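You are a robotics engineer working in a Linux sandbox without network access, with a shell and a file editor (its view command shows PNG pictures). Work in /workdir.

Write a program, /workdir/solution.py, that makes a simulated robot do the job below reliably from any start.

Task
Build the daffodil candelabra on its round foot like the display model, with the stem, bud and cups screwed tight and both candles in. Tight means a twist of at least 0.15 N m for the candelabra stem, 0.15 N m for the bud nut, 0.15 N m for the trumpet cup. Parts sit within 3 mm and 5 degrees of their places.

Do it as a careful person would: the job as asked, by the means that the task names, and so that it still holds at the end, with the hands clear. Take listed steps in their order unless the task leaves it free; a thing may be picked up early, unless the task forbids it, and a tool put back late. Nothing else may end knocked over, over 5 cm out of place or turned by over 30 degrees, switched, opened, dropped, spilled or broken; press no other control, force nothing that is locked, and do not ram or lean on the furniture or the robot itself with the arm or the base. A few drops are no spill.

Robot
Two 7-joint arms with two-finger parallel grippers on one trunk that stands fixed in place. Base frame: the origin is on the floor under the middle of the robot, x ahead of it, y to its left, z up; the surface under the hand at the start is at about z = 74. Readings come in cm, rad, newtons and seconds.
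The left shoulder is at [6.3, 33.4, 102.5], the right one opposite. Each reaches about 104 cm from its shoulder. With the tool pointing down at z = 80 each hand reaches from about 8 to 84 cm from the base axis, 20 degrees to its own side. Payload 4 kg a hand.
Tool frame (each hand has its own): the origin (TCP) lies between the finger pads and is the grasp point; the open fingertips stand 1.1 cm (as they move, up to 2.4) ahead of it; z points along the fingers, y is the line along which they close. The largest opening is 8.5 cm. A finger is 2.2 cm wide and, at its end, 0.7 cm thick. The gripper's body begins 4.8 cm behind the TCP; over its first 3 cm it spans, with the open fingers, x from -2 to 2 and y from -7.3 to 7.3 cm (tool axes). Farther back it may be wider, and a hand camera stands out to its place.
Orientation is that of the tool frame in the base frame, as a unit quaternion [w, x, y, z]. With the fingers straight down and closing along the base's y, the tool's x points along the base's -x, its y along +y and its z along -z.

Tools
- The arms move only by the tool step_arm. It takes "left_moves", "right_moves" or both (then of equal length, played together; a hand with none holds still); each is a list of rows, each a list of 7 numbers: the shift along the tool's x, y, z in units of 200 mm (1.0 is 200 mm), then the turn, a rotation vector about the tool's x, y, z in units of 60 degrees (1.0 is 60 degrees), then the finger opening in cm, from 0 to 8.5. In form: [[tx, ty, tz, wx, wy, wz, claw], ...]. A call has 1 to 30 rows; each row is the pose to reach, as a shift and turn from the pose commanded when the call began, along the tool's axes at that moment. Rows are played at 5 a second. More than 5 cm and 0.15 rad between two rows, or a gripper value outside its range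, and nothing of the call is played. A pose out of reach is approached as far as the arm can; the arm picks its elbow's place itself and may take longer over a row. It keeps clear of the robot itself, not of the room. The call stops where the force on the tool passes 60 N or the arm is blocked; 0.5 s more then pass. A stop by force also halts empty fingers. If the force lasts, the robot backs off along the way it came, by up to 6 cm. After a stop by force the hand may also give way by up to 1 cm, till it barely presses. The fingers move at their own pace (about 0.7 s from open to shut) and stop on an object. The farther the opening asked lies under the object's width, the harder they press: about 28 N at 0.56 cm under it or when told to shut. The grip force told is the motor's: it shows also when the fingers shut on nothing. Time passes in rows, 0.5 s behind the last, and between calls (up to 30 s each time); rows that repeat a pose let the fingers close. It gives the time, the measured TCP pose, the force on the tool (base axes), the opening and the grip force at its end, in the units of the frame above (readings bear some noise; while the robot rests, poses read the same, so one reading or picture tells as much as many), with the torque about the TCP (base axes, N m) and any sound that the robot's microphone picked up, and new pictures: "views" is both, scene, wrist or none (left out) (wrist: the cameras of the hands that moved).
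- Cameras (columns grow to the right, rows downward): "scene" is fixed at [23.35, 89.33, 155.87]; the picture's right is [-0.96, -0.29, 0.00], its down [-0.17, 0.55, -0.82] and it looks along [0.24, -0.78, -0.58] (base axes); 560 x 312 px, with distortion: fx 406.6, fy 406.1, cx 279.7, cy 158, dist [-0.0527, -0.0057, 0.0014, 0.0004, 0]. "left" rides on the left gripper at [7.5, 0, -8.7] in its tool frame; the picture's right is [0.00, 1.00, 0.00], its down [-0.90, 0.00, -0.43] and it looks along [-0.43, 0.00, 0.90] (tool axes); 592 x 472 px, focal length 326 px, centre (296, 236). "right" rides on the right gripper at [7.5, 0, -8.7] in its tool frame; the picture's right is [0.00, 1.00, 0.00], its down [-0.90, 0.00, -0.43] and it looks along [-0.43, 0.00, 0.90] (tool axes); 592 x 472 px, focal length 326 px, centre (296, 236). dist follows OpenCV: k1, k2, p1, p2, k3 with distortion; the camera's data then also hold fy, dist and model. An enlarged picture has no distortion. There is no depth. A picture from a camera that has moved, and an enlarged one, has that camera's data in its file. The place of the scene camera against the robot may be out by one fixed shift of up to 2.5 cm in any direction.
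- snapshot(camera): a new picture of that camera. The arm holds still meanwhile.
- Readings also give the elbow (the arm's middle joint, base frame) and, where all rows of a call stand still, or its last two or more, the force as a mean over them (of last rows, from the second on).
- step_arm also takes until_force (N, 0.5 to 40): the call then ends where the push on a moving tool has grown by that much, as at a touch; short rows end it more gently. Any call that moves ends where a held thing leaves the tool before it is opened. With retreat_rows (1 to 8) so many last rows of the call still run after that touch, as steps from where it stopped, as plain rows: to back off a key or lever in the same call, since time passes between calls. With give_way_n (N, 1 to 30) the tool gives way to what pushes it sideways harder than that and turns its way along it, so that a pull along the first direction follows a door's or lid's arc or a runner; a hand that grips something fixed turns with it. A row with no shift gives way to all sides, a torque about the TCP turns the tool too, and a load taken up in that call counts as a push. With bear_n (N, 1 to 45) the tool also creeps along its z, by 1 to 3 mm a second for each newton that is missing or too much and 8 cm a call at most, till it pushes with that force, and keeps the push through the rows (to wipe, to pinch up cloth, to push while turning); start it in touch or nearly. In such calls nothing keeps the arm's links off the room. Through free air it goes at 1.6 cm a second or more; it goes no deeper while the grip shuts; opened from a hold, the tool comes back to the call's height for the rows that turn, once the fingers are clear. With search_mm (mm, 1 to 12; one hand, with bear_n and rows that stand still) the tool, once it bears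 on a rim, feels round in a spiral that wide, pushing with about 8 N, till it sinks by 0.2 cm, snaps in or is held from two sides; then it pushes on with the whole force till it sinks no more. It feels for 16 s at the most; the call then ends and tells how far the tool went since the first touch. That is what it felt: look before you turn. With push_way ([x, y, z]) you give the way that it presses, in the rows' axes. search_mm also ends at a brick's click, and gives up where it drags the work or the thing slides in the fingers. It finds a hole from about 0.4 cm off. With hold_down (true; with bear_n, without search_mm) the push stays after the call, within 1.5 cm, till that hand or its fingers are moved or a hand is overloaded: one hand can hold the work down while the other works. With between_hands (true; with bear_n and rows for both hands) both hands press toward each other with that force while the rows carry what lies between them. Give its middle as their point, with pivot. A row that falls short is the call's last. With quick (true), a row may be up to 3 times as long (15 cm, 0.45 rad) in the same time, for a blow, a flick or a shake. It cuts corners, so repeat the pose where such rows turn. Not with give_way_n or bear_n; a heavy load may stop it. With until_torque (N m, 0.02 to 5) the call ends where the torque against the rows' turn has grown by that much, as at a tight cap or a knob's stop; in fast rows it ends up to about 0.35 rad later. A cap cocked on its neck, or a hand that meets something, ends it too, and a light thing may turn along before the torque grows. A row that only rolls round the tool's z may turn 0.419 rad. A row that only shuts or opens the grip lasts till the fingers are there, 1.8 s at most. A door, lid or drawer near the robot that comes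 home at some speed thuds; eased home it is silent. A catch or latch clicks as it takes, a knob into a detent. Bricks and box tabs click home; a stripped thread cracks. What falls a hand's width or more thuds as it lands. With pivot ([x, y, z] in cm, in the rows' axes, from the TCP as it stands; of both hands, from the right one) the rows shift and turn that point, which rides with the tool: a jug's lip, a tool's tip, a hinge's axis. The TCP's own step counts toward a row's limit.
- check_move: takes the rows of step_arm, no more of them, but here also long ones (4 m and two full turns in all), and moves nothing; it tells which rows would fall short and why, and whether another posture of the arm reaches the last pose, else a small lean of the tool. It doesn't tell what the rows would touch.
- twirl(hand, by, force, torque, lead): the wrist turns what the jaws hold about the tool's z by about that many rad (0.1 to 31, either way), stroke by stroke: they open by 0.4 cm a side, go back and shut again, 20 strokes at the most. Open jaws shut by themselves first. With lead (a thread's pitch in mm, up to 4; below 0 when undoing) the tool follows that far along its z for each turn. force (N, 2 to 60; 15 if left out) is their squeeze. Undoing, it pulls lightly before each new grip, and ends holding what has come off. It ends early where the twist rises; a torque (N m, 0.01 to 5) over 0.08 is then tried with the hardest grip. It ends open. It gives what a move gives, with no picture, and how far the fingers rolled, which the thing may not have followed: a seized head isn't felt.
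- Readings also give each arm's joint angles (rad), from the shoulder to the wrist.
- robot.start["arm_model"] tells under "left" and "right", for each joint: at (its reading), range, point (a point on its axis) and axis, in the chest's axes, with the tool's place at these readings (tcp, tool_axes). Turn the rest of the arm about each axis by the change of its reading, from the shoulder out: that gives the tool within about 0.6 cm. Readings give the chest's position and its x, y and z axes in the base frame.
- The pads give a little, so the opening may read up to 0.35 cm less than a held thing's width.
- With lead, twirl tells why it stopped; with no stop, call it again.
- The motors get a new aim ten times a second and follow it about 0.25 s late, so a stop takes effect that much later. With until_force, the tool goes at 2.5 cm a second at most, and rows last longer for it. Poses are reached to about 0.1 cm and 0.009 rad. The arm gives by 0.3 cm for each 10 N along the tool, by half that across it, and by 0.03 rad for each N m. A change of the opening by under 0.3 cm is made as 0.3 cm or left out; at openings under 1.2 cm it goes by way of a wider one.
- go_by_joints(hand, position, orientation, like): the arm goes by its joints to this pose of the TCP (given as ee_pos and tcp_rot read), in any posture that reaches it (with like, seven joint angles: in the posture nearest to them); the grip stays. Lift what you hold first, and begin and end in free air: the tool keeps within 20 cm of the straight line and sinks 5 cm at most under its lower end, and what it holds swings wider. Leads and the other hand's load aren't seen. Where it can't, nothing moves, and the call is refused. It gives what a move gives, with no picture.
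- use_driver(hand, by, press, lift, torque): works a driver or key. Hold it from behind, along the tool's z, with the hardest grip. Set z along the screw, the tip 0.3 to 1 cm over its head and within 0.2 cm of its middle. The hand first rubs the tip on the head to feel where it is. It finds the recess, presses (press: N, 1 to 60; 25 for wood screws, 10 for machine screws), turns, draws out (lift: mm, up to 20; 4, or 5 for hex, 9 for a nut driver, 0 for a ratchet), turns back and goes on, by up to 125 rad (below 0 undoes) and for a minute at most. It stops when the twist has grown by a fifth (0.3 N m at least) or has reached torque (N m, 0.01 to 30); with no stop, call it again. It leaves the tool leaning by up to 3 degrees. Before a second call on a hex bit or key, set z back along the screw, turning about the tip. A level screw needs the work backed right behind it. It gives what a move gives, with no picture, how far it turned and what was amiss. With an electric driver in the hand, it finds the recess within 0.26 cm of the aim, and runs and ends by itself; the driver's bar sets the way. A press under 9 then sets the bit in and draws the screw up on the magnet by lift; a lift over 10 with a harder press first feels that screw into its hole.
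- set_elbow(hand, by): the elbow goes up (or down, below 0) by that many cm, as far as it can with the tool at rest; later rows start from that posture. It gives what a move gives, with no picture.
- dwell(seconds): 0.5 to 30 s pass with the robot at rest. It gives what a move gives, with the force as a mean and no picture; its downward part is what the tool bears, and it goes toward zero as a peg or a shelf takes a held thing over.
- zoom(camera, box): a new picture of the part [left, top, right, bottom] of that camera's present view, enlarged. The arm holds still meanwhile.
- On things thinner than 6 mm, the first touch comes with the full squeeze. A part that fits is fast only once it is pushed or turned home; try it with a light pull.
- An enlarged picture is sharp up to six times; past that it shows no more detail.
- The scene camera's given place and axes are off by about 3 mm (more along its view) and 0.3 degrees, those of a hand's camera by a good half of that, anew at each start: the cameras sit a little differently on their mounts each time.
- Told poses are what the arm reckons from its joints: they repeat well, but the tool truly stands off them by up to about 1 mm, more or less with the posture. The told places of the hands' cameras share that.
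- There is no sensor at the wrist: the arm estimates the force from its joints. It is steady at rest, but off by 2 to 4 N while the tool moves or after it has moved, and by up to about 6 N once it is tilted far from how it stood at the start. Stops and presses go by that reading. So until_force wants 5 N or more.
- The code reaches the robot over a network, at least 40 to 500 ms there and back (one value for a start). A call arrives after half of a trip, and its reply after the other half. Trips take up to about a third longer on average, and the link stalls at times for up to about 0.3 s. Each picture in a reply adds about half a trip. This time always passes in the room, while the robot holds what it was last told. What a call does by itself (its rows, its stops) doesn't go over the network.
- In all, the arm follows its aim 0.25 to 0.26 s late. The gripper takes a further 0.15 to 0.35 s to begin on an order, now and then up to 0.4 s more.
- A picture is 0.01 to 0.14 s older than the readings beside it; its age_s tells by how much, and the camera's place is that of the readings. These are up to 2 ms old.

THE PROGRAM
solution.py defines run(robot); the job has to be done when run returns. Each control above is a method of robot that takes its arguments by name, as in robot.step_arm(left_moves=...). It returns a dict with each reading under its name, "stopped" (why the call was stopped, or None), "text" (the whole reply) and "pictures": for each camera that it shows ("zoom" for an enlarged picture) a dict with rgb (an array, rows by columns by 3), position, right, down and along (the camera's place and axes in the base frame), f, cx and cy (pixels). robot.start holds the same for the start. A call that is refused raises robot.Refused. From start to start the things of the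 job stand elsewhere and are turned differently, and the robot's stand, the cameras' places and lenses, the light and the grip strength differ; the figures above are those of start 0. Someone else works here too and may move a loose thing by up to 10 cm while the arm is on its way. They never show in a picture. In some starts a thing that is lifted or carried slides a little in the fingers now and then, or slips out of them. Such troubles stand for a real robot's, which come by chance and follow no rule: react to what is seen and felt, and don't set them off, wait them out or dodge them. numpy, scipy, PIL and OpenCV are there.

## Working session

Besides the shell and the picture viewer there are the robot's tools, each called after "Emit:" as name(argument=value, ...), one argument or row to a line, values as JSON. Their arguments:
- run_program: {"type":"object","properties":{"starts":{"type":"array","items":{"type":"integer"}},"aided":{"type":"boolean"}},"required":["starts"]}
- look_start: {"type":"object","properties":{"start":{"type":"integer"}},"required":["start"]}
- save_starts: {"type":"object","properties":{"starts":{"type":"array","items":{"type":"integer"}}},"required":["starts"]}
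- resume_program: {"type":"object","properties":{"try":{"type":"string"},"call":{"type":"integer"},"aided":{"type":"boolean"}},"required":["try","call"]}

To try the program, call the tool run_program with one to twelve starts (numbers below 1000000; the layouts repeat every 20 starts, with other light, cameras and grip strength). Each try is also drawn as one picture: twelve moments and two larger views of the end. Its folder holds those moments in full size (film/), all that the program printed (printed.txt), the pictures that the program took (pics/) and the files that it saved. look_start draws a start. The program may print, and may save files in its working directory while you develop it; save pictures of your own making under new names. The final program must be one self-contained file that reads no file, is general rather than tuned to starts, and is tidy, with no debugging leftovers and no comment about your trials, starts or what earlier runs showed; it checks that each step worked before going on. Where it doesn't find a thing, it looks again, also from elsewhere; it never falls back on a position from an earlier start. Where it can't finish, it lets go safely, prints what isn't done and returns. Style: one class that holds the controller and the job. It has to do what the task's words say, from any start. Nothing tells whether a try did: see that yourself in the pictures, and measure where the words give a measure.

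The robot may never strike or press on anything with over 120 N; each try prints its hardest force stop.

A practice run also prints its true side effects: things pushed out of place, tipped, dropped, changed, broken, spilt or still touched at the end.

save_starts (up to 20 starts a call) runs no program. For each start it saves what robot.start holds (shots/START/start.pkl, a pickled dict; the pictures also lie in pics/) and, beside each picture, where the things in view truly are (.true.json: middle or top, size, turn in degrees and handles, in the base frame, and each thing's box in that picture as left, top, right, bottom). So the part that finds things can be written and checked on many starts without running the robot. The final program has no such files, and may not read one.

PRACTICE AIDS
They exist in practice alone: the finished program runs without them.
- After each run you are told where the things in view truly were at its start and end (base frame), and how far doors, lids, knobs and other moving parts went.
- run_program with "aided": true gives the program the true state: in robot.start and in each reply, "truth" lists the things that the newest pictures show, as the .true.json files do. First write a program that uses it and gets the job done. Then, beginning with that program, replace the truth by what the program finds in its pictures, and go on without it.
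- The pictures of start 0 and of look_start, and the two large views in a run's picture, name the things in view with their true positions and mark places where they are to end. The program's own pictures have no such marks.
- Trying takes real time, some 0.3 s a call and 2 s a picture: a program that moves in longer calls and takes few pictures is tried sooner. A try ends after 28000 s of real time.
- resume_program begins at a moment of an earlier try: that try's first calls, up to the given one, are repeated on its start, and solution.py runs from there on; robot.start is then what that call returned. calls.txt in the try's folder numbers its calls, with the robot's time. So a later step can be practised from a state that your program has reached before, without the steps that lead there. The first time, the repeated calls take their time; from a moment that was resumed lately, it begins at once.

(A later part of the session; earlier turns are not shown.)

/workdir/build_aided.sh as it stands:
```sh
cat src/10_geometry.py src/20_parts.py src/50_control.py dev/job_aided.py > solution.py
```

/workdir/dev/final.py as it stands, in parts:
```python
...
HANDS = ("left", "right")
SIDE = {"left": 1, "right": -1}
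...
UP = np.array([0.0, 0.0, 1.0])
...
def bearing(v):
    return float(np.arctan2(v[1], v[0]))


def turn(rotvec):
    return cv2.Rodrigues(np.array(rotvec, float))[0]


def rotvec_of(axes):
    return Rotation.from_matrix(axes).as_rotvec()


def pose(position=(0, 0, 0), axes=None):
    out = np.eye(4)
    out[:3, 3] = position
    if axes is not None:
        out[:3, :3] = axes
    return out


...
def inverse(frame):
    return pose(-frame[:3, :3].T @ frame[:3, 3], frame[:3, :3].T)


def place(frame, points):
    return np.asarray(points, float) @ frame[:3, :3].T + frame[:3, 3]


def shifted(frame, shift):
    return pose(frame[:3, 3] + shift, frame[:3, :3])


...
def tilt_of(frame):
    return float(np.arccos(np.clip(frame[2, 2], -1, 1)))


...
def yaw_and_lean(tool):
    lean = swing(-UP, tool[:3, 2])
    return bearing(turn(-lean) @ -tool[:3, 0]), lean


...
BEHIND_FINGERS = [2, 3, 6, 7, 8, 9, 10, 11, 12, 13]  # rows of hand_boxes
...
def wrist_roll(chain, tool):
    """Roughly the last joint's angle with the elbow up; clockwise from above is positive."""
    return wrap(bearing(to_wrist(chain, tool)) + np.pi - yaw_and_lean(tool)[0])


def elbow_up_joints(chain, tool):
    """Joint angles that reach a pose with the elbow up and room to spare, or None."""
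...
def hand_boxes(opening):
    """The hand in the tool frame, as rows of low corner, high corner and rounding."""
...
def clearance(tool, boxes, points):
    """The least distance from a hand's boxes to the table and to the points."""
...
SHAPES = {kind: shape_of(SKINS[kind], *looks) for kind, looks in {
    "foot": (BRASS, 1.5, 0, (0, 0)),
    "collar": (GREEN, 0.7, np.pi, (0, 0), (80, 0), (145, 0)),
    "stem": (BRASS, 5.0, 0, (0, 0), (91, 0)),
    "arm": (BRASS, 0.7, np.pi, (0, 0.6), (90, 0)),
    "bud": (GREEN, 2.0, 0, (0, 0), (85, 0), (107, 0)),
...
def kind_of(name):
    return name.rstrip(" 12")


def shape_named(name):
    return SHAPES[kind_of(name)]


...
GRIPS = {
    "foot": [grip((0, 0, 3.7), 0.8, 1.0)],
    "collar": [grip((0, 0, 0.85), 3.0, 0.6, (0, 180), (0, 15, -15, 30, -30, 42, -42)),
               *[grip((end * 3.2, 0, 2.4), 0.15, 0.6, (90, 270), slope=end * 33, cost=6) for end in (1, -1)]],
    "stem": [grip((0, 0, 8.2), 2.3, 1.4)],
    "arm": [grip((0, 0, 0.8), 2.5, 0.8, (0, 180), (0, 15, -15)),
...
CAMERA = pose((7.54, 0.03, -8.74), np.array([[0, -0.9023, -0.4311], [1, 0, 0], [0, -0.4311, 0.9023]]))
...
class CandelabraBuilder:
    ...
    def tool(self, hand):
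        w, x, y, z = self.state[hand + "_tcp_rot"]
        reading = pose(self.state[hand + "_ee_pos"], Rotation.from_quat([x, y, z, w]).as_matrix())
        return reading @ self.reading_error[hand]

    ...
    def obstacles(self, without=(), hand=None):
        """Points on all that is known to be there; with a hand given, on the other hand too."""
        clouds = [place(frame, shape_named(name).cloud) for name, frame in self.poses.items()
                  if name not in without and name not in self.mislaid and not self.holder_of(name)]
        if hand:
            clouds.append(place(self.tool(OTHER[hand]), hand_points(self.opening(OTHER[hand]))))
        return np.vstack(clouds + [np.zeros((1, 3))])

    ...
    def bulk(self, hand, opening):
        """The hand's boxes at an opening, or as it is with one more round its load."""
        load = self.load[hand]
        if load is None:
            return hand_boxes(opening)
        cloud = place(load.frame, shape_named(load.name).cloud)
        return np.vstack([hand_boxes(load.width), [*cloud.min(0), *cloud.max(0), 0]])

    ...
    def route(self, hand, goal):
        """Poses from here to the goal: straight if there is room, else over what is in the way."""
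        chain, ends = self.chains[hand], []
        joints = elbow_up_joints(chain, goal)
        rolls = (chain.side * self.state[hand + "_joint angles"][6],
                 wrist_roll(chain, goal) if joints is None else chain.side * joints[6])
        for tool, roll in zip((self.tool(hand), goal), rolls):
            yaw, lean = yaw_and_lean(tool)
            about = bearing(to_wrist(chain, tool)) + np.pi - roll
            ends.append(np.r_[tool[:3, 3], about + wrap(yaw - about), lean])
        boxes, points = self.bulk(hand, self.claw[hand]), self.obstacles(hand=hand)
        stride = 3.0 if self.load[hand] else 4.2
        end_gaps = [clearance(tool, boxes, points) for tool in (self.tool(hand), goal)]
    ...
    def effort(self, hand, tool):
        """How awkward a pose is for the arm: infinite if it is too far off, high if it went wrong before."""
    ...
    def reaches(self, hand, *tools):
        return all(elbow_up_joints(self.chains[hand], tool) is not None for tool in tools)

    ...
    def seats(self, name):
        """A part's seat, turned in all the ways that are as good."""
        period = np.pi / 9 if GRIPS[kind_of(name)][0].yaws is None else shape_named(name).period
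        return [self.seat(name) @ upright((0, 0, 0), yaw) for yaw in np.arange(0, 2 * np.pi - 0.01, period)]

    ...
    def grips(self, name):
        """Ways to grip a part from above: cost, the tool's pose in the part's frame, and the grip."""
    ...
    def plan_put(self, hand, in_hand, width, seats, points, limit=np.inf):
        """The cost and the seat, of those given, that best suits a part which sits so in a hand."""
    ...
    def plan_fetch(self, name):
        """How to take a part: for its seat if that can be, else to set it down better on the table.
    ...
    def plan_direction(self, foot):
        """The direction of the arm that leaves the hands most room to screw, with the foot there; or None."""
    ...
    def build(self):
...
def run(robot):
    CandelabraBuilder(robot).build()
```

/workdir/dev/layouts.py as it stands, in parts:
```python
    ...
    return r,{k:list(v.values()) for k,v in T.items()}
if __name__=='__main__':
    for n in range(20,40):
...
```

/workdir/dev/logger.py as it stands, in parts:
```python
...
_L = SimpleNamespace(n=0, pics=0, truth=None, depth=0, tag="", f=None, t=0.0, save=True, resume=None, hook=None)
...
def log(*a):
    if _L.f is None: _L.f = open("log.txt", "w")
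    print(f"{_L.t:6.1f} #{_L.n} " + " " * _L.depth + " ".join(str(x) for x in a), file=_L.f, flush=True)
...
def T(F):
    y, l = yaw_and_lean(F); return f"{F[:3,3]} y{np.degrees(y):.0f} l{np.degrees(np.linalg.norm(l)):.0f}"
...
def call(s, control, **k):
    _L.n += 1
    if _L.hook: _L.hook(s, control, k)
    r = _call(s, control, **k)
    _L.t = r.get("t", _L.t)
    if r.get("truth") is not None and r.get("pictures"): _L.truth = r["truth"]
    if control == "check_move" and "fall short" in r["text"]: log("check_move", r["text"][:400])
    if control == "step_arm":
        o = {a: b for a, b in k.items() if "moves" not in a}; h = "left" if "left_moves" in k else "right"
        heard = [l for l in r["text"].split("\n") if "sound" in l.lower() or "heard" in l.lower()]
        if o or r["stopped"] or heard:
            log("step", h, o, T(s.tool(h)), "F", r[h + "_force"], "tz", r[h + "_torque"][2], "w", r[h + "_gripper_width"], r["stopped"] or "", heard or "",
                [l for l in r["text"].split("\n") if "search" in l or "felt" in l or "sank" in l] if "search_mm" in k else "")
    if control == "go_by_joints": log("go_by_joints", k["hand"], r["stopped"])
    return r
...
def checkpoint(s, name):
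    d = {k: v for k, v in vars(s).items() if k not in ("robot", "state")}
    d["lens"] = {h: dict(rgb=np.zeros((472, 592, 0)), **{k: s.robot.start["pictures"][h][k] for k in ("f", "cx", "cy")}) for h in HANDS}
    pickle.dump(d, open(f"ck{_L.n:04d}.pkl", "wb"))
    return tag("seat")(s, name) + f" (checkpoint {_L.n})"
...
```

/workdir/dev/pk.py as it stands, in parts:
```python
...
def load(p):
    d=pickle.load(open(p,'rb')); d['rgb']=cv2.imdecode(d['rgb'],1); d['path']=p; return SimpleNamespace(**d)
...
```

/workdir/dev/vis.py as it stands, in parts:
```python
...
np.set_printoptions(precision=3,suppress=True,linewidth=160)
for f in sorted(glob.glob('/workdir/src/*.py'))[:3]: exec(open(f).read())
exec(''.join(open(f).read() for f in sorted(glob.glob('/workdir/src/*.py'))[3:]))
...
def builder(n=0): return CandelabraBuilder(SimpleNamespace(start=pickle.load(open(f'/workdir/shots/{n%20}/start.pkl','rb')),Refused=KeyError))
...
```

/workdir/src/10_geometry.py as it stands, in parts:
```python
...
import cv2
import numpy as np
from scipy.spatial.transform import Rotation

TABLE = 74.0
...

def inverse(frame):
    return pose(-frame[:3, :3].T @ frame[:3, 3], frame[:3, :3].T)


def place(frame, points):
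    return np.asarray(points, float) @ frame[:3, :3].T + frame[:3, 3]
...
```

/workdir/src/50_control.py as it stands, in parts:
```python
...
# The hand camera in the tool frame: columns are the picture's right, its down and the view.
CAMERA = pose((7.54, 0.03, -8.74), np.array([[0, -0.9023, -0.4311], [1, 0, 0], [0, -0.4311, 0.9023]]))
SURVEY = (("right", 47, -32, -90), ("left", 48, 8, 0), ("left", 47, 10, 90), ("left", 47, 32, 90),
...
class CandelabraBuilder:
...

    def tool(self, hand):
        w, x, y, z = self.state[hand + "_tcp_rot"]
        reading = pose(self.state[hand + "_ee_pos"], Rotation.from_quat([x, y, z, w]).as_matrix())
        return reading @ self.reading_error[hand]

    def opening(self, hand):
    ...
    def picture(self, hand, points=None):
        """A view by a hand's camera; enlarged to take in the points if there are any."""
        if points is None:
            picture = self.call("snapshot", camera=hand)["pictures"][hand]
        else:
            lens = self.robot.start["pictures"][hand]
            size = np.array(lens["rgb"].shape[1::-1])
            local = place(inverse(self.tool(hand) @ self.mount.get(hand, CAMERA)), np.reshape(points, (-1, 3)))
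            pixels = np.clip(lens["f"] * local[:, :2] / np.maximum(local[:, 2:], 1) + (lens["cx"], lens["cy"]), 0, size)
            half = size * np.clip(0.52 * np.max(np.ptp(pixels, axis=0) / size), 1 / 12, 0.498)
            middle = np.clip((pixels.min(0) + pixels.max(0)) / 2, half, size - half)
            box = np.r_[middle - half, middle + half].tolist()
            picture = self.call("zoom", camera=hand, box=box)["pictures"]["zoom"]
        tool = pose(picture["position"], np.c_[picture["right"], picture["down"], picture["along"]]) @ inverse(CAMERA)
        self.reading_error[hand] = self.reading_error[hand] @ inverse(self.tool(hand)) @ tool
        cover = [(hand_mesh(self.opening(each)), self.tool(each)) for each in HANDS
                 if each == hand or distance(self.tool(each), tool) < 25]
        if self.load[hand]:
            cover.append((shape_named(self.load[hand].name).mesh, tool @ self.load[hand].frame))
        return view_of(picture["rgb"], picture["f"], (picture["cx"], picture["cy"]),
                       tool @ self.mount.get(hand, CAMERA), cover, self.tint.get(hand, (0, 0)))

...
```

```bash
cd /workdir && cat > dev/fake.py <<'E'
"""kinematic stand-in for dry runs: vision always confirms the expected poses"""
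import sys,json,pickle,time,os,glob
exec(''.join(open(f).read() for f in sorted(glob.glob('/workdir/src/*.py'))))
real_fit=fit
def fit(views,mesh,frame,*a,**k): return frame,.8
exec(open('/workdir/dev/logger.py').read()); _L.save=False
B=CandelabraBuilder
def match(s,v,n): return s.poses[n]
B.match=match
class Fake:
    class Refused(Exception): pass
    def __init__(s,n):
        s.start=pickle.load(open(f'/workdir/shots/{n}/start.pkl','rb')); s.s=dict(s.start); s.pics=0; s.gap=9; s.bad=0
    def ret(s,stopped=None):
        s.s['stopped']=stopped; s.s['text']='every row is in reach'; return dict(s.s)
    def put(s,h,t):
        x,y,z,w=Rotation.from_matrix(t[:3,:3]).as_quat(); s.s[h+'_ee_pos']=list(t[:3,3].round(3)); s.s[h+'_tcp_rot']=[w,x,y,z]
        q=elbow_up_joints(s.b.chains[h],t); s.s[h+'_joint angles']=list(q.round(2)) if q is not None else [0]*6+[SIDE[h]*wrist_roll(s.b.chains[h],t)]
        if q is None: s.bad+=1; log('NO IK',h,T(t))
    def step_arm(s,left_moves=None,right_moves=None,**k):
        st=None
        for h,rows in(('left',left_moves),('right',right_moves)):
            if not rows: continue
            assert len(rows)<=30
            last=np.eye(4); t0=s.b.tool(h)
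            for r in rows:
                M=pose(np.array(r[:3])*20,turn(np.array(r[3:6])*np.pi/3)); D=inverse(last)@M; last=M; w=rotvec_of(D[:3,:3])
                assert np.linalg.norm(D[:3,3])<=5 and (np.linalg.norm(w)<=.15 or (np.linalg.norm(w[:2])<1e-6 and abs(w[2])<.419)),(D[:3,3],w)
            t=t0@M
            if 'bear_n' in k: t=shifted(t,-.7*UP); s.s[h+'_force']=[0,0,25]
            s.put(h,t); s.s[h+'_gripper_width']=r[6]
            if r[6]==0:
                c=[(np.linalg.norm(place(F,g.point)-t[:3,3]),g.width) for n,F in s.b.poses.items() for g in GRIPS.get(kind_of(n),[])]
                s.s[h+'_gripper_width']=s.b.load[h].width if s.b.load[h] else min(c)[1]
            s.s[h+'_torque']=[0,0,.25*(r[6]==0)]
            s.s['t']=round(s.s['t']+len(rows)/5+.7,1)
        return s.ret(st)
    def go_by_joints(s,hand,position,orientation,like):
        w,x,y,z=orientation; s.put(hand,pose(position,Rotation.from_quat([x,y,z,w]).as_matrix())); return s.ret()
    def pic(s,camera):
        p=dict(s.start['pictures'][camera]); s.pics+=1
        c=s.b.tool(camera)@CAMERA; p.update(position=c[:3,3],right=c[:3,0],down=c[:3,1],along=c[:3,2],rgb=p['rgb'][:8,:8])
        return dict(pictures={camera:p,'zoom':p},text='')
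    def snapshot(s,camera): return s.pic(camera)
    def zoom(s,camera,box): return s.pic(camera)
    def check_move(s,**k): return {'text':'every row is in reach'}
    def dwell(s,**k): return s.ret()
_route=B.route
def route(s,h,g):
    ps=_route(s,h,g); bx,pt=s.bulk(h,s.claw[h]),s.obstacles(hand=h); gs=[clearance(p,bx,pt) for p in ps]
    if min(gs)<min(gs[-1],clearance(s.tool(h),bx,pt),1.5)-.25: log('TIGHT ROUTE',np.round(gs,1))
    bad=[p for p in ps if elbow_up_joints(s.chains[h],p) is None]
    if bad: log('ROUTE NOIK',len(bad),T(bad[0]))
    return ps
B.route=route
def dry(n,edit=None):
    D=f'/tmp/fk{n}'; os.makedirs(D,exist_ok=True); os.chdir(D); os.system('rm -f *'); _L.f=None; _L.n=0; _L.depth=0
    f=Fake(n); b=B(f); f.b=b; t=time.time(); b.tint={h:(0,0) for h in HANDS}
    def ts():
        b.poses,b.table_area,b.mislaid=pickle.load(open(f'/workdir/dev/stock{n}.pkl','rb'))
        if edit: edit(b)
    b.take_stock=ts
    b.build(); print(n,'sim',f.s['t'],'cpu',round(time.time()-t),'calls',_L.n,'pics',f.pics,'noik',f.bad,'dir',b.direction and round(np.degrees(b.direction)),flush=True)
    os.system("grep -E 'TIGHT|NOIK|NO IK|RAISED' log.txt | cut -c1-170 | head -8")
    return b
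if __name__=='__main__':
    for n in map(int,sys.argv[1:]): dry(n)
E
export OMP_NUM_THREADS=1; timeout 500 python dev/fake.py 1 2>&1 | tail -30; cat /tmp/stock_a.txt
```

```text
Traceback (most recent call last):
  File "/workdir/dev/fake.py", line 67, in <module>
    for n in map(int,sys.argv[1:]): dry(n)
                                    ~~~^^^
  File "/workdir/dev/fake.py", line 63, in dry
    b.build(); print(n,'sim',f.s['t'],'cpu',round(time.time()-t),'calls',_L.n,'pics',f.pics,'noik',f.bad,'dir',b.direction and round(np.degrees(b.direction)),flush=True)
    ~~~~~~~^^
  File "<string>", line 1599, in build
  File "<string>", line 34, in new
  File "<string>", line 1558, in install
  File "<string>", line 31, in new
  File "<string>", line 78, in checkpoint
AttributeError: Can't get local object 'dry.<locals>.ts'
26 27s ris1.41/1.20 boa1.79/.00 boa1.53/1.05 can1.49/.00 foo1.47/.00 arm1.30/.65 ste1.35/.00 col1.39/.00 pet1.32/.00 pet1.25/.69 can1.31/.00 can1.23/.00 cup1.34/.00 cup1.33/.00 bud1.25/.00 [] 
27 26s ris1.59/.00 boa1.76/.00 boa1.76/.00 can1.52/.00 foo1.56/.00 arm1.32/.00 ste1.30/.62 col1.55/.00 pet1.48/.00 pet1.42/.00 can1.47/.00 can1.39/.00 cup1.39/.00 cup1.26/.00 bud1.15/.00 [] 
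28 31s ris1.61/.00 boa1.83/.00 boa1.75/.00 can1.76/.00 foo1.45/.00 arm1.31/.79 ste1.46/.00 col1.55/.00 pet1.33/.00 pet1.26/.57 can1.31/.00 can1.22/.00 cup1.39/.00 cup1.34/.00 bud1.14/.00(E1.0) [] 
29 31s ris1.49/.00 boa1.83/.00 boa1.78/.00 can1.54/.00 foo1.47/.00 arm1.26/.60 ste1.37/.00 col1.49/.00 pet1.29/.94 pet1.22/.94 can1.45/.00 can1.17/.00 cup1.45/.00 cup1.34/.00 bud1.10/.00 [] 
```

```bash
cd /workdir && sed -i 's/if k not in ("robot", "state")}/if k not in ("robot", "state", "take_stock", "install")}/' dev/logger.py; export OMP_NUM_THREADS=1; timeout 550 python dev/fake.py 1 2>&1 | tail -30; cat /tmp/stock_a.txt | tail -4
```

```text
stem: the right arm fell short
stem: the left arm fell short
stem: the left arm fell short
stem: the left arm fell short
stem: the left arm fell short
stem: the left arm fell short
stem: the left arm fell short
stem: the left arm fell short
stem: the left arm fell short
stem: the left arm fell short
stem: the left arm fell short
stem: the left arm fell short
stem: the left arm fell short
Stopped: stem: the left arm fell short
Not done: stem, arm, bud, petals 1, cup 1, petals 2, cup 2, candle 1, candle 2
1 sim 130.4 cpu 93 calls 135 pics 20 noik 1 dir 150
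  26.8 #22    TIGHT ROUTE [2.6 3.2 3.7 3.4 3.5 4.3 2.3 0.9 2.3 3.6 4.8 5.7]
  50.4 #46   travel RAISED RuntimeError('the right arm fell short')
  50.4 #46  find RAISED RuntimeError('the right arm fell short')
  86.6 #87   travel RAISED RuntimeError('the left arm fell short')
  86.6 #87  screw RAISED RuntimeError('the left arm fell short')
  90.5 #91    travel RAISED RuntimeError('the left arm fell short')
  90.5 #91   find RAISED RuntimeError('the left arm fell short')
  90.5 #91  height_on_seat RAISED RuntimeError('the left arm fell short')
36 31s ris1.67/.00 boa1.66/.00 boa1.65/.00 can1.56/.00 foo1.45/.00 arm1.46/.00 ste1.52/.00 col1.68/.00 pet1.38/.00 pet1.33/.00 can1.32/.00 can1.29/.00 cup1.52/.00 cup1.38/.00 bud1.21/.00 [] 
37 32s ris1.43/.97 boa1.65/.00 boa1.60/.00 can1.44/.98 foo1.60/.00 arm1.31/.00 ste1.28/.72 col1.72/.00 pet1.39/.00 pet1.34/.00 can1.44/.00 can1.26/.00 cup1.49/.00 cup1.42/.00 bud1.05/.00(E1.4) [] 
38 26s ris1.48/1.28 boa1.80/.00 boa1.76/.00 can.00/1.55(E99.0) foo1.59/.00 arm1.19/.75 ste1.30/1.05 col1.63/.00 pet1.38/.00 pet1.22/.90 can1.36/.00 can1.31/.00 cup1.51/.00 cup1.41/.00 bud1.22/.00 [] 
39 26s ris.00/1.44(E99.0) boa1.69/.00 boa1.61/.00 can1.39/.00 foo1.42/.00 arm1.18/.59 ste1.17/.67 col1.47/.00 pet1.28/.00 pet1.29/.00 can1.33/.00 can1.25/.00 cup1.44/.00 cup1.19/.00 bud1.20/.00 [] 
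```

```bash
cd /workdir && grep -n -i -E "reading|bias|offset" dev/solution_aided_v1.py dev/job_aided.py | head -20; cat solution.py | sed -n 1,5p; cat runs/011_start9/printed.txt | head -40; cat runs/011_start9/solution.py | tail -50
```

```text
dev/solution_aided_v1.py:499:                    offset = (aside * np.sign(way[2, 0]), 0, bite - fingertip(grip.width))
dev/solution_aided_v1.py:501:                                    pose(grip.height * UP + axes @ offset, axes)))
"""Build the daffodil candelabra on its foot. Lengths in cm, angles in rad."""
from contextlib import suppress
from copy import copy
from itertools import product
from types import SimpleNamespace
                if not any(p.kind==k and np.linalg.norm(p.frame[:3,3]-f[:3,3])<1.5 for p in self.parts): self.parts.append(SimpleNamespace(kind=k,frame=f,in_hand=None))
            else:
                f=upright((*t['centre'][:2],74),np.radians(t['yaw'])); sx,sy,sz=t['size']
                if t['name']=='parts board':
                    fx.append(place(f,box_points(np.array([-sx/2,-sy/2,1.39]),np.array([sx/2,sy/2,1.4]),1.0)))
                elif t['name']=='candle block': fx.append(place(f,box_points(np.array([-sx/2,-sy/2,0]),np.array([sx/2,sy/2,sz]),1.0)))
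                elif t['name']=='finished display model':
                    fx.append(place(f,box_points(np.array([-13,-6.5,0]),np.array([13,6.5,5]),1.5))); fx.append(place(f,box_points(np.array([-11.2,-3,5]),np.array([11.2,3,32]),1.5)))
        self.fixtures=np.vstack(fx)
        foot,collar,stem,arm,bud=[self.get(k) for k in('foot','collar','stem','arm','bud')]
        self.locate('left',foot)
        self.fit(collar,foot,(0,0,2.25),2.45,0)
        self.fit(stem,foot,(0,0,3.8),.9,.38)
        self.fit(arm,stem,(0,0,8.5),2.3,0)
        self.fit(bud,stem,(0,0,10.0),.8,.55)
        for k,x in enumerate((8,-8)): self.fit(self.get('petals',k),arm,(x,0,2.1),1.3,0)
        for k,x in enumerate((8,-8)): self.fit(self.get('cup',k),arm,(x,0,2.55),.85,.3)
        for k in(0,1): self.fit(self.get('candle',k),self.get('cup',k),(0,0,1.45),2.35,0)
        for h in HANDS: self.park(h)

_pic=CandelabraBuilder.picture
def _picture(self,hand,centre=None,radius=None):
    import pickle
    v=_pic(self,hand,centre,radius); self.n=getattr(self,'n',0)+1
    d=dict(vars(v)); d['rgb']=cv2.imencode('.png',v.rgb)[1]; d.update(hand=hand,truth=self.state.get('truth'),aim=centre,parts=[(p.kind,p.frame,p.in_hand if p is self.held[hand] else None) for p in self.parts],t=self.state['t'])
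    pickle.dump(d,open(f'v{self.n:03d}_{self.tag}.pkl','wb')); return v
CandelabraBuilder.picture=_picture
def run(robot):
    import traceback
    b=CandelabraBuilder(robot)
    try: b.job(); print('done')
    except Exception as e: b.log(traceback.format_exc()); print('FAILED',repr(e))

def run(robot):
    np.set_printoptions(precision=2,suppress=True)
    b=CandelabraBuilder(robot); h='left'; rng=np.random.default_rng(0)
    def cam():
        r=b.call('snapshot',camera=h); p=r['pictures'][h]; return pose(p['position'],np.c_[p['right'],p['down'],p['along']])@inverse(CAMERA),'left_ee_pos' in r,p['position']
    def d(A,B): D=inverse(A)@B; return f'{10*D[:3,3]} {(1000*rotvec_of(D[:3,:3])).round()}'
    C,has,p=cam(); b.log(has,p)
    for k in range(14):
        v=rng.uniform(-1,1,3)*(1.5 if k<6 else .15 if k<11 else 0); w=np.array([0,0,.3 if k in(2,3) else 0])
        b.call('step_arm',left_moves=[[*map(float,v*s/20),*map(float,w*s*3/np.pi),8.5] for s in(1/3,2/3,1)])
        C=C@pose(v,turn(w)); R0=b.tool(h); K=cam()[0]; R1=b.tool(h)
        b.log('read',d(C,R0),'| again',d(C,R1),'| cam',d(C,K))
    for k in range(5):
        b.call('step_arm',left_moves=[[0,0,0,0,0,.1*i*(-1)**k,8.5] for i in(1,2,3)]); t=[b.state['left_torque'][2]]
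        for n in(1,1,6,6): b.call('step_arm',left_moves=[[0,0,0,0,0,0,8.5]]*n); t.append(b.state['left_torque'][2])
        b.call('dwell',seconds=2); t.append(b.state['left_torque'][2]); b.log(t)
    b.log(b.state['text'][-300:])
```

```bash
cd /workdir && python - <<'E'
exec(open('dev/vis.py').read())
for n in range(8):
    b=builder(n)
    for h in HANDS:
        p=b.robot.start['pictures'][h]
        t=pose(p['position'],np.c_[p['right'],p['down'],p['along']])@inverse(CAMERA)
        D=inverse(b.tool(h))@t
        print(n,h,D[:3,3],np.degrees(rotvec_of(D[:3,:3])),b.state[h+'_ee_pos'],b.state[h+'_tcp_rot'])
print(CAMERA[:3,:3].T@CAMERA[:3,:3]-np.eye(3))
E
```

```text
0 left [-0.019  0.01   0.051] [-0.114  0.008  0.076] [37.6, -0.01, 100.89] [0.0, 0.0, 1.0, -0.001]
0 right [ 0.047  0.024 -0.072] [-0.075  0.097  0.098] [50.56, -38.37, 101.69] [0.001, -0.001, 1.0, 0.0]
1 left [-0.005 -0.026  0.005] [0.046 0.033 0.026] [48.89, 23.84, 107.53] [0.0, -0.001, 1.0, 0.0]
1 right [ 0.069 -0.05  -0.093] [0.041 0.056 0.064] [51.67, -16.73, 101.13] [0.0, -0.001, 1.0, 0.0]
2 left [-0.02  -0.028 -0.011] [-0.025  0.064  0.018] [49.71, 21.99, 98.28] [0.0, 0.0, 1.0, 0.0]
2 right [ 0.002  0.036 -0.066] [-0.068  0.066  0.069] [49.21, -23.03, 100.85] [0.001, -0.001, 1.0, 0.0]
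3 left [ 0.018 -0.012  0.007] [-0.01   0.051 -0.014] [44.94, 9.8, 107.06] [0.0, 0.001, 1.0, 0.0]
3 right [ 0.028 -0.127 -0.072] [ 0.009  0.102 -0.031] [44.97, -30.54, 106.11] [0.001, 0.0, 1.0, 0.0]
4 left [0.001 0.02  0.   ] [-0.052  0.077 -0.054] [48.29, 25.01, 102.76] [0.0, -0.001, 1.0, 0.0]
4 right [ 0.07   0.017 -0.07 ] [-0.11   0.115 -0.07 ] [49.64, -22.12, 101.78] [0.001, 0.0, 1.0, 0.0]
5 left [-0.061 -0.038  0.02 ] [0.063 0.109 0.102] [50.02, 21.17, 99.15] [0.001, -0.001, 1.0, 0.0]
5 right [-0.068  0.028 -0.087] [0.033 0.063 0.05 ] [49.28, -22.88, 102.08] [0.001, 0.0, 1.0, 0.0]
6 left [ 0.003 -0.039  0.023] [ 0.072  0.02  -0.088] [37.6, 0.77, 104.61] [0.0, 0.0, 1.0, 0.0]
6 right [ 0.002 -0.065 -0.045] [ 0.079  0.045 -0.035] [45.87, -42.72, 106.67] [0.002, -0.001, 1.0, 0.001]
7 left [-0.069 -0.032 -0.01 ] [0.033 0.005 0.167] [52.95, 12.15, 100.17] [0.0, -0.001, 1.0, 0.0]
7 right [-0.021  0.044 -0.08 ] [ 0.016 -0.005  0.1  ] [45.57, -29.64, 107.52] [0.0, 0.0, 1.0, 0.0]
[[ 0.  0.  0.]
 [ 0. -0. -0.]
 [ 0. -0. -0.]]
```

```bash
cd /workdir && cat runs/011_start9/log.txt | cut -c1-170
```

```text
[0.0] False [ 44.97  14.17 110.57]
[1.6] read [0.56 0.31 0.05] [-1. -2. -1.] | again [0.56 0.31 0.05] [-1. -2. -1.] | cam [-0.04 -0.16 -0.05] [ 0. -0. -1.]
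[3.1] read [ 0.35  0.43 -0.07] [-1.  0. -1.] | again [ 0.35  0.43 -0.07] [-1.  0. -1.] | cam [-0.21 -0.18  0.04] [ 1.  1. -1.]
[4.6] read [1.19 0.62 0.13] [-1. -4.  0.] | again [1.19 0.62 0.13] [-1. -4.  0.] | cam [ 0.6  -0.   -0.02] [ 0. -2. -1.]
[6.2] read [1.27 0.24 0.05] [-3. -5.  2.] | again [1.27 0.24 0.05] [-3. -5.  2.] | cam [0.67 0.09 0.29] [-2. -3.  2.]
[7.8] read [ 0.65  0.16 -0.1 ] [-3. -5.  2.] | again [ 0.65  0.16 -0.1 ] [-3. -5.  2.] | cam [ 0.14 -0.15  0.13] [-2. -3.  2.]
[9.3] read [0.84 0.29 0.22] [-2. -3.  2.] | again [0.84 0.29 0.22] [-2. -3.  2.] | cam [ 0.29 -0.11  0.12] [-1. -2.  1.]
[10.8] read [1.25 0.41 0.04] [-3. -5.  2.] | again [1.25 0.41 0.04] [-3. -5.  2.] | cam [0.92 0.18 0.16] [-2. -3.  1.]
[12.4] read [ 1.16 -0.11 -0.2 ] [-3. -5.  2.] | again [ 1.16 -0.11 -0.2 ] [-3. -5.  2.] | cam [ 0.64 -0.32 -0.05] [-2. -3.  2.]
[14.0] read [ 0.72 -0.07 -0.69] [-3. -5.  2.] | again [ 0.72 -0.07 -0.69] [-3. -5.  2.] | cam [ 0.39 -0.05 -0.43] [-1. -3.  2.]
[15.5] read [ 0.95  0.05 -0.05] [-3. -5.  2.] | again [ 0.95  0.05 -0.05] [-3. -5.  2.] | cam [ 0.33 -0.15  0.03] [-2. -3.  1.]
[17.1] read [ 0.27  0.22 -0.05] [-3. -5.  2.] | again [ 0.27  0.22 -0.05] [-3. -5.  2.] | cam [-0.2   0.08  0.09] [-2. -3.  2.]
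[18.6] read [0.27 0.22 0.05] [-3. -5.  2.] | again [0.27 0.22 0.05] [-3. -5.  2.] | cam [-0.19  0.07  0.19] [-1. -3.  2.]
[20.2] read [0.27 0.22 0.05] [-3. -5.  2.] | again [0.27 0.22 0.05] [-3. -5.  2.] | cam [-0.19  0.07  0.19] [-1. -3.  2.]
[21.7] read [0.27 0.22 0.05] [-3. -5.  2.] | again [0.27 0.22 0.05] [-3. -5.  2.] | cam [-0.19  0.07  0.19] [-1. -3.  2.]
[31.4] [-0.01, -0.02, -0.02, -0.02, -0.02, -0.01]
[41.0] [-0.03, -0.04, -0.03, -0.03, -0.03, -0.03]
[50.5] [-0.06, -0.05, -0.06, -0.06, -0.04, -0.06]
[60.0] [-0.07, -0.06, -0.06, -0.06, -0.07, -0.07]
[69.6] [-0.02, -0.02, -0.01, -0.02, -0.03, -0.01]
[69.6] .01, -1.28]
right_torque: [0.03, 0.04, 0.04]
right_gripper_width: 8.51
right_grasp_force: 0.1
right_joint angles: [-0.586, 0.553, -1.29, 1.424, 0.532, 1.548, 2.475]
right_elbow: [23.39, -45.8, 138.61]
chest position: [0.01, 0.0, 102.49]
chest axes: [[1.0, 0.0, 0.0], [0.0, 1.0, 0.0], [0.0, 0.0, 1.0]]
```

```bash
cd /workdir && python - <<'E'
import re
def sub(f,a,b):
    s=open(f).read(); assert s.count(a)==1,(f,a,s.count(a)); open(f,'w').write(s.replace(a,b))
sub('src/10_geometry.py','''def inverse(frame):
    return pose(-frame[:3, :3].T @ frame[:3, 3], frame[:3, :3].T)


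''','')
sub('src/10_geometry.py','import numpy as np\n','import numpy as np\nfrom numpy.linalg import inv as inverse\n')
sub('src/50_control.py','CAMERA = pose((7.54, 0.03, -8.74), np.array([[0, -0.9023, -0.4311], [1, 0, 0], [0, -0.4311, 0.9023]]))','CAMERA = pose((7.54, 0.03, -8.74), turn([0, -0.4457, 0]) @ turn(np.pi / 2 * UP))')
sub('src/50_control.py','''    def tool(self, hand):
        w, x, y, z = self.state[hand + "_tcp_rot"]
        reading = pose(self.state[hand + "_ee_pos"], Rotation.from_quat([x, y, z, w]).as_matrix())
        return reading @ self.reading_error[hand]
''','''    def reading(self, hand):
        w, x, y, z = self.state[hand + "_tcp_rot"]
        return pose(self.state[hand + "_ee_pos"], Rotation.from_quat([x, y, z, w]).as_matrix())

    def tool(self, hand):
        """The tool's pose: its reading, set right by the finer one that came with the last picture."""
        return self.reading(hand) @ self.reading_error[hand]
''')
sub('src/50_control.py','''        tool = pose(picture["position"], np.c_[picture["right"], picture["down"], picture["along"]]) @ inverse(CAMERA)
        self.reading_error[hand] = self.reading_error[hand] @ inverse(self.tool(hand)) @ tool
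''','''        axes = turn(rotvec_of(np.c_[picture["right"], picture["down"], picture["along"]]))
        tool = pose(picture["position"], axes) @ inverse(CAMERA)
        self.reading_error[hand] = inverse(self.reading(hand)) @ tool
''')
E
cat > dev/sub.py <<'E'
def sub(f,a,b):
    f='/workdir/src/'+{'g':'10_geometry.py','p':'20_parts.py','v':'30_vision.py','c':'50_control.py','j':'60_job.py'}[f] if len(f)==1 else f
    s=open(f).read(); assert s.count(a)==1,(f,a,s.count(a)); open(f,'w').write(s.replace(a,b))
E
python -c "import numpy as np; print(np.arctan2(.4311,.9023))"; export OMP_NUM_THREADS=1; (timeout 550 python dev/fake.py 3 > /tmp/f3.txt 2>&1 &) ; timeout 550 python dev/fake.py 1 2>&1 | tail -30; cat /tmp/f3.txt
```

```text
0.4457133151921906
petals 1: there is no way to grip it
petals 1: there is no way to grip it
petals 1: there is no way to grip it
petals 1: there is no way to grip it
petals 1: there is no way to grip it
petals 1: there is no way to grip it
petals 1: there is no way to grip it
petals 1: there is no way to grip it
petals 1: there is no way to grip it
petals 1: there is no way to grip it
petals 1: there is no way to grip it
petals 1: there is no way to grip it
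petals 1: there is no way to grip it
petals 1: there is no way to grip it
Stopped: petals 1: there is no way to grip it
Not done: petals 1, cup 1, petals 2, cup 2, candle 1, candle 2
1 sim 472.0 cpu 475 calls 399 pics 78 noik 0 dir 150
  26.8 #22    TIGHT ROUTE [2.6 3.2 3.7 3.4 3.5 4.3 2.3 0.9 2.3 3.6 4.8 5.7]
 469.3 #397 install RAISED LookupError('petals 1: there is no way to grip it')
The candelabra is built.
3 sim 826.9 cpu 150 calls 634 pics 120 noik 0 dir 15
   0.0 #0   ROUTE NOIK 1 [ 44.49 -30.96 106.03] y-8 l0
 267.2 #219   TIGHT ROUTE [5.  3.3 2.  0.4 1.3 1.4 1.5 1.1 2.1 0.8 1.  2.6 4.  5.4 4.9 4.4 4.6 3.3 2.  0.4 0.8 1.5 3.9 5.2 5.3 5.2 4.7 3.  1.2]
```

```bash
cd /workdir && grep -E "plan_|====|hold_foot [lr]" /tmp/fk1/log.txt | head -40 | cut -c1-170; echo; grep -B6 -A3 "TIGHT" /tmp/fk3/log.txt | cut -c1-170; grep -E "plan_|====" /tmp/fk3/log.txt | cut -c1-150
```

```text
   0.0 #0 install =========== collar
   9.7 #8  plan_direction -> 150.0 cpu73.3
   9.7 #8   plan_fetch -> right [25.12 36.24 76.76] y-132 l13 for_seat True cpu4.1
  20.6 #16  plan_fetch -> right [25.12 36.24 76.76] y-132 l13 for_seat True cpu4.2
  46.7 #44 install =========== stem
  46.7 #44   plan_fetch -> left [44.04 39.26 84.6 ] y-169 l0 for_seat True cpu0.1
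  54.0 #52  plan_fetch -> left [44.04 39.26 84.6 ] y-169 l0 for_seat True cpu0.1
  88.2 #85   hold_foot left [51.06  9.52 76.87] y50 l62 | right [47.96  5.83 87.4 ] y-87 l0 sweep 90
 187.5 #140 install =========== arm
 187.5 #140   plan_fetch -> left [50.83 29.27 80.08] y-108 l1 for_seat True cpu0.9
 194.8 #148  plan_fetch -> left [50.83 29.27 80.08] y-108 l1 for_seat True cpu0.6
 220.5 #176 install =========== bud
 220.5 #176   plan_fetch -> right [ 52.84 -27.41  76.55] y-91 l61 for_seat False cpu5.2
 228.4 #184  plan_fetch -> right [ 52.84 -27.41  76.55] y-91 l61 for_seat False cpu5.1
 246.9 #197   plan_fetch -> right [ 48.   -20.    77.38] y-163 l0 for_seat True cpu1.1
 252.6 #204  plan_fetch -> right [ 48.   -20.    77.38] y-163 l0 for_seat True cpu1.2
 277.9 #235   hold_foot left [50.37 10.01 76.87] y60 l62 | right [47.96  5.83 91.8 ] y-57 l0 sweep 150
 398.5 #285 install =========== petals 1
 398.5 #285   plan_fetch -> None cpu9.4
 401.9 #291  plan_fetch -> None cpu10.0
 404.3 #293   plan_fetch -> None cpu11.9
 406.9 #299  plan_fetch -> None cpu11.5
 409.3 #301   plan_fetch -> None cpu12.4
 411.9 #307  plan_fetch -> None cpu11.3
 414.3 #309   plan_fetch -> None cpu12.5
 416.9 #315  plan_fetch -> None cpu14.2
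 419.3 #317   plan_fetch -> None cpu14.8
 421.9 #323  plan_fetch -> None cpu14.5
 424.3 #325   plan_fetch -> None cpu14.4
 426.9 #331  plan_fetch -> None cpu14.7
 429.3 #333   plan_fetch -> None cpu14.7
 431.9 #339  plan_fetch -> None cpu13.2
 434.3 #341   plan_fetch -> None cpu11.1
 436.9 #347  plan_fetch -> None cpu11.1
 439.3 #349   plan_fetch -> None cpu11.9
 441.9 #355  plan_fetch -> None cpu11.7
 444.3 #357   plan_fetch -> None cpu13.0
 446.9 #363  plan_fetch -> None cpu12.4
 449.3 #365   plan_fetch -> None cpu13.5
 451.9 #371  plan_fetch -> None cpu14.6

 257.4 #213   travel left [ 46.6  -34.    78.83] y180 l61
 262.9 #216   best_fit -> bud sup 0.80 of 1 cpu0.0
 264.6 #217   step left {'until_force': 10} [ 50.54 -34.    76.65] y180 l61 F [0.0, 0.0, 0.0] tz 0.0 w 4.4   
 267.2 #219  pick -> w 2.6 grip 0.1 cpu0.7
 267.2 #219  set_down bud v41
 267.2 #219   travel left [60.   16.8  79.58] y90 l24
 267.2 #219   TIGHT ROUTE [5.  3.3 2.  0.4 1.3 1.4 1.5 1.1 2.1 0.8 1.  2.6 4.  5.4 4.9 4.4 4.6 3.3 2.  0.4 0.8 1.5 3.9 5.2 5.3 5.2 4.7 3.  1.2]
 273.7 #221   measure_load bud v41
 273.7 #222    fit sup 0.80 moved [0. 0. 0.]
 273.7 #222   measure_load -> [60. 18. 76.] y-180 t0.0 inhand [-0.45 -0.    1.93]  cpu0.0
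   0.0 #0 install =========== collar
   9.5 #8  plan_direction -> 14.999999999999998 cpu76.0
   9.5 #8   plan_fetch -> right [32.01 11.81 76.61] y-89 l1 for_seat True cpu3.3
  20.0 #16  plan_fetch -> right [32.01 11.81 76.61] y-89 l1 for_seat True cpu3.2
  45.3 #44 install =========== stem
  45.3 #44   plan_fetch -> left [37.31 32.49 84.69] y177 l12 for_seat True cpu0.2
  52.4 #52  plan_fetch -> left [37.31 32.49 84.69] y177 l12 for_seat True cpu0.2
 196.3 #149 install =========== arm
 196.3 #149   plan_fetch -> left [46.82 25.36 80.13] y92 l1 for_seat True cpu0.9
 199.7 #155  plan_fetch -> left [46.82 25.36 80.13] y92 l1 for_seat True cpu0.9
 225.4 #183 install =========== bud
 225.4 #183   plan_fetch -> right [ 54.88 -34.97  77.22] y83 l17 for_seat False cpu7.7
 231.9 #191  plan_fetch -> right [ 54.88 -34.97  77.22] y83 l17 for_seat False cpu7.0
 247.4 #204   plan_fetch -> left [ 50.54 -34.    76.65] y180 l61 for_seat False cpu6.4
 257.4 #213  plan_fetch -> left [ 50.54 -34.    76.65] y180 l61 for_seat False cpu6.5
 279.7 #226   plan_fetch -> left [60.   18.   77.38] y159 l0 for_seat True cpu1.2
 286.4 #233  plan_fetch -> left [60.   18.   77.38] y159 l0 for_seat True cpu1.2
 430.3 #314 install =========== petals 1
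 430.3 #314   plan_fetch -> right [ 35.44 -23.76  78.23] y-150 l11 for_seat True cpu0.2
 436.6 #322  plan_fetch -> right [ 35.44 -23.76  78.23] y-150 l11 for_seat True cpu0.2
 459.3 #350 install =========== cup 1
 459.3 #350   plan_fetch -> left [ 27.74 -28.35  78.13] y113 l2 for_seat True cpu0.7
 468.6 #358  plan_fetch -> left [ 27.74 -28.35  78.13] y113 l2 for_seat True cpu0.5
 586.4 #432 install =========== petals 2
 586.4 #432   plan_fetch -> right [ 35.13 -14.36  78.27] y-149 l0 for_seat True cpu0.2
 592.9 #440  plan_fetch -> right [ 35.13 -14.36  78.27] y-149 l0 for_seat True cpu0.2
 617.2 #468 install =========== cup 2
 617.2 #468   plan_fetch -> left [54.34 -9.69 78.14] y135 l1 for_seat True cpu1.4
 626.7 #476  plan_fetch -> left [54.34 -9.69 78.14] y135 l1 for_seat True cpu1.7
 747.3 #550 install =========== candle 1
 747.3 #550   plan_fetch -> right [ 55.24 -24.39  83.44] y-177 l1 for_seat True cpu0.1
 754.0 #558  plan_fetch -> right [ 55.24 -24.39  83.44] y-177 l1 for_seat True cpu0.1
 782.5 #586 install =========== candle 2
 782.5 #586   plan_fetch -> right [ 54.68 -17.77  83.46] y177 l0 for_seat True cpu1.2
 788.7 #592  plan_fetch -> right [ 54.68 -17.77  83.46] y177 l0 for_seat True cpu1.2
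 816.8 #620 install =========== candle 1
 820.6 #626 install =========== candle 2
```

```bash
cd /workdir && cat > dev/ck.py <<'E'
exec(open('/workdir/dev/vis.py').read())
def restore(path,n):
    b=builder(n); d=pickle.load(open(path,'rb')); d.pop('lens'); vars(b).update(d); return b
def P(F):
    if F is None: return "None"
    return f"{F[:3,3]} y{np.degrees(bearing(F[:3,0])):.0f} t{np.degrees(tilt_of(F)):.1f}"
def T(F):
    y, l = yaw_and_lean(F); return f"{F[:3,3]} y{np.degrees(y):.0f} l{np.degrees(np.linalg.norm(l)):.0f}"
E
export OMP_NUM_THREADS=1; python - <<'E'
exec(open('/workdir/dev/ck.py').read())
b=restore('/tmp/fk1/ck0285.pkl',1)
for k,v in b.poses.items(): print(k,P(v))
name='petals 1'; frame,points=b.poses[name],b.obstacles([name]); own=place(frame,shape_named(name).cloud)
for cost,ip,g in b.grips(name)[:14]:
    tool=frame@ip; bx=hand_boxes(g.width+1.0)
    print(round(cost,2),T(tool),[round(clearance(tool@pose((0,0,-k)),bx,points),2) for k in (0,2,4.5)],round(clearance(tool,hand_boxes(g.width),points),2),round(clearance(tool,bx[BEHIND_FINGERS],own),2),[(round(b.effort(h,tool),1),b.reaches(h,tool)) for h in HANDS],[b.plan_put(h,inverse(ip),g.width,b.seats(name),points)[0] for h in HANDS])
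E
```

```text
riser [71.709 -0.234 73.907] y70 t0.0
model [71.709 -0.234 73.907] y70 t0.0
candle block [53.963 -9.454 74.023] y103 t0.0
foot [47.959  5.827 74.018] y0 t0.0
arm [47.959  5.827 86.318] y-28 t0.0
stem [47.959  5.827 77.818] y-40 t0.0
collar [47.959  5.827 76.418] y-30 t0.0
petals 1 [ 30.868 -11.22   75.412] y31 t1.7
petals 2 [ 31.416 -20.522  76.597] y31 t0.1
candle 1 [53.239 -6.292 74.597] y-0 t0.3
candle 2 [ 54.81  -12.747  74.589] y0 t0.3
cup 1 [ 39.157 -23.629  75.358] y13 t1.2
cup 2 [29.658  0.888 73.992] y1 t0.7
bud [47.959  5.827 87.818] y-80 t0.0
petal board [ 35.925 -17.941  73.964] y-89 t0.0
stem board [46.583 30.592 73.941] y-108 t0.0
0.0 [ 30.91  -11.196  77.02 ] y-149 l2 [np.float64(-0.11), np.float64(1.85), np.float64(3.58)] -0.21 3.06 [(np.float64(0.7), True), (np.float64(0.6), True)] [0.010620934408137694, np.float64(0.38245755773851986)]
0.0 [ 30.91  -11.196  77.02 ] y31 l2 [np.float64(-0.11), np.float64(1.85), np.float64(3.58)] -0.21 3.06 [(np.float64(0.7), True), (np.float64(2.4), False)] [0.010620934408137694, np.float64(0.38245755773851986)]
0.08 [ 30.91  -11.196  77.02 ] y-29 l2 [np.float64(-0.22), np.float64(1.78), np.float64(3.77)] -0.16 3.05 [(np.float64(1.8), True), (np.float64(0.8), True)] [0.010620934408137628, np.float64(0.38245755773851986)]
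0.08 [ 30.91  -11.196  77.02 ] y151 l2 [np.float64(-0.22), np.float64(1.78), np.float64(3.77)] -0.16 3.05 [(np.float64(0.5), True), (np.float64(0.7), True)] [0.010620934408137628, np.float64(0.38245755773852286)]
0.08 [ 30.91  -11.196  77.02 ] y-89 l2 [np.float64(-0.1), np.float64(1.77), np.float64(3.67)] -0.28 3.05 [(np.float64(1.8), True), (np.float64(0.7), True)] [0.010620934408137495, np.float64(0.38245755773851986)]
0.08 [ 30.91  -11.196  77.02 ] y91 l2 [np.float64(-0.1), np.float64(1.77), np.float64(3.67)] -0.28 3.05 [(np.float64(0.5), True), (np.float64(1.3), True)] [0.010620934408137628, np.float64(0.38245755773851986)]
0.4 [ 30.915 -11.194  77.22 ] y-149 l2 [np.float64(0.05), np.float64(2.05), np.float64(3.73)] -0.16 3.25 [(np.float64(0.7), True), (np.float64(0.5), True)] [0.010620934408137694, np.float64(0.2775771036361646)]
0.4 [ 30.915 -11.194  77.22 ] y31 l2 [np.float64(0.05), np.float64(2.05), np.float64(3.73)] -0.16 3.25 [(np.float64(0.7), True), (np.float64(2.4), False)] [0.010620934408137694, np.float64(0.2775771036361646)]
0.48 [ 30.915 -11.194  77.22 ] y-29 l2 [np.float64(-0.02), np.float64(1.98), np.float64(3.93)] -0.16 3.24 [(np.float64(1.8), True), (np.float64(0.8), True)] [0.010620934408137628, np.float64(0.2775771036361646)]
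0.48 [ 30.915 -11.194  77.22 ] y151 l2 [np.float64(-0.02), np.float64(1.98), np.float64(3.93)] -0.16 3.24 [(np.float64(0.5), True), (np.float64(0.7), True)] [0.010620934408137628, np.float64(0.27757710363616744)]
0.48 [ 30.915 -11.194  77.22 ] y91 l2 [np.float64(-0.01), np.float64(1.97), np.float64(3.84)] -0.12 3.24 [(np.float64(0.5), True), (np.float64(1.3), True)] [0.010620934408137628, np.float64(0.2775771036361646)]
0.48 [ 30.915 -11.194  77.22 ] y-89 l2 [np.float64(-0.01), np.float64(1.97), np.float64(3.84)] -0.12 3.24 [(np.float64(1.8), True), (np.float64(0.6), True)] [0.010620934408137495, np.float64(0.2775771036361646)]
0.68 [ 30.693 -11.324  77.001] y31 l10 [np.float64(-0.21), np.float64(1.66), np.float64(3.04)] -0.21 2.76 [(np.float64(0.7), True), (np.float64(3.4), False)] [np.float64(0.4315661932428785), np.float64(0.3720384164856248)]
0.68 [ 30.693 -11.324  77.001] y-149 l10 [np.float64(-0.21), np.float64(1.66), np.float64(3.04)] -0.21 2.76 [(np.float64(0.7), True), (np.float64(1.7), False)] [0.01199365908717267, np.float64(0.26609126422610435)]
```

```bash
cd /workdir && export OMP_NUM_THREADS=1; python - <<'E'
exec(open('/workdir/dev/ck.py').read())
import cProfile,pstats
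b=builder(3); b.poses,b.table_area,b.mislaid=pickle.load(open('dev/stock3.pkl','rb'))
print(len(b.obstacles()),{k:len(s.cloud) for k,s in SHAPES.items()})
cProfile.run("b.direction=b.plan_direction(b.poses['foot'])","/tmp/p"); pstats.Stats("/tmp/p").sort_stats("cumtime").print_stats(12)
cProfile.run("b.plan_fetch('collar');b.plan_fetch('bud')","/tmp/p"); pstats.Stats("/tmp/p").sort_stats("cumtime").print_stats(14)
E
```

```text
10678 {'foot': 930, 'collar': 220, 'stem': 372, 'arm': 455, 'bud': 180, 'petals': 176, 'cup': 280, 'candle': 400, 'board': 1040, 'stem board': 1065, 'petal board': 1066, 'candle block': 949, 'riser': 1312, 'model': 2416}
Sat Dec 26 18:56:29 2026    /tmp/p

         6557255 function calls (6536607 primitive calls) in 87.425 seconds

   Ordered by: cumulative time
   List reduced from 163 to 12 due to restriction <12>

   ncalls  tottime  percall  cumtime  percall filename:lineno(function)
        1    0.000    0.000   87.425   87.425 {built-in method builtins.exec}
        1    0.000    0.000   87.424   87.424 <string>:1(<module>)
        1    0.003    0.003   87.424   87.424 <string>:678(plan_direction)
       45    0.123    0.003   87.410    1.942 <string>:647(plan_screwing)
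    26271   22.473    0.001   74.690    0.003 <string>:181(clearance)
       90    0.963    0.011   64.735    0.719 <string>:629(holds)
   207742   40.625    0.000   40.625    0.000 {method 'reduce' of 'numpy.ufunc' objects}
    82463    0.189    0.000   30.571    0.000 {method 'max' of 'numpy.ndarray' objects}
    55082    5.321    0.000    5.365    0.000 <string>:59(place)
    21362    0.302    0.000    4.892    0.000 <string>:251(effort)


Sat Dec 26 18:56:42 2026    /tmp/p

         426774 function calls (424764 primitive calls) in 12.525 seconds

   Ordered by: cumulative time
   List reduced from 171 to 14 due to restriction <14>

   ncalls  tottime  percall  cumtime  percall filename:lineno(function)
        1    0.000    0.000   12.525   12.525 {built-in method builtins.exec}
        1    0.000    0.000   12.525   12.525 <string>:1(<module>)
        2    0.000    0.000   12.525    6.263 <string>:611(plan_fetch)
        3    0.032    0.011   12.170    4.057 <string>:570(plan_pick)
     2346    3.406    0.001   11.266    0.005 <string>:181(clearance)
4127/2117    0.028    0.000   10.205    0.005 {built-in method builtins.min}
     2392    0.065    0.000    8.677    0.004 <string>:582(<genexpr>)
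    19564    6.436    0.000    6.436    0.000 {method 'reduce' of 'numpy.ufunc' objects}
     7205    0.024    0.000    4.715    0.001 {method 'max' of 'numpy.ndarray' objects}
       18    0.005    0.000    1.356    0.075 <string>:597(plan_put)
      324    0.009    0.000    1.267    0.004 <string>:605(<genexpr>)
     4774    0.682    0.000    0.687    0.000 <string>:59(place)
```

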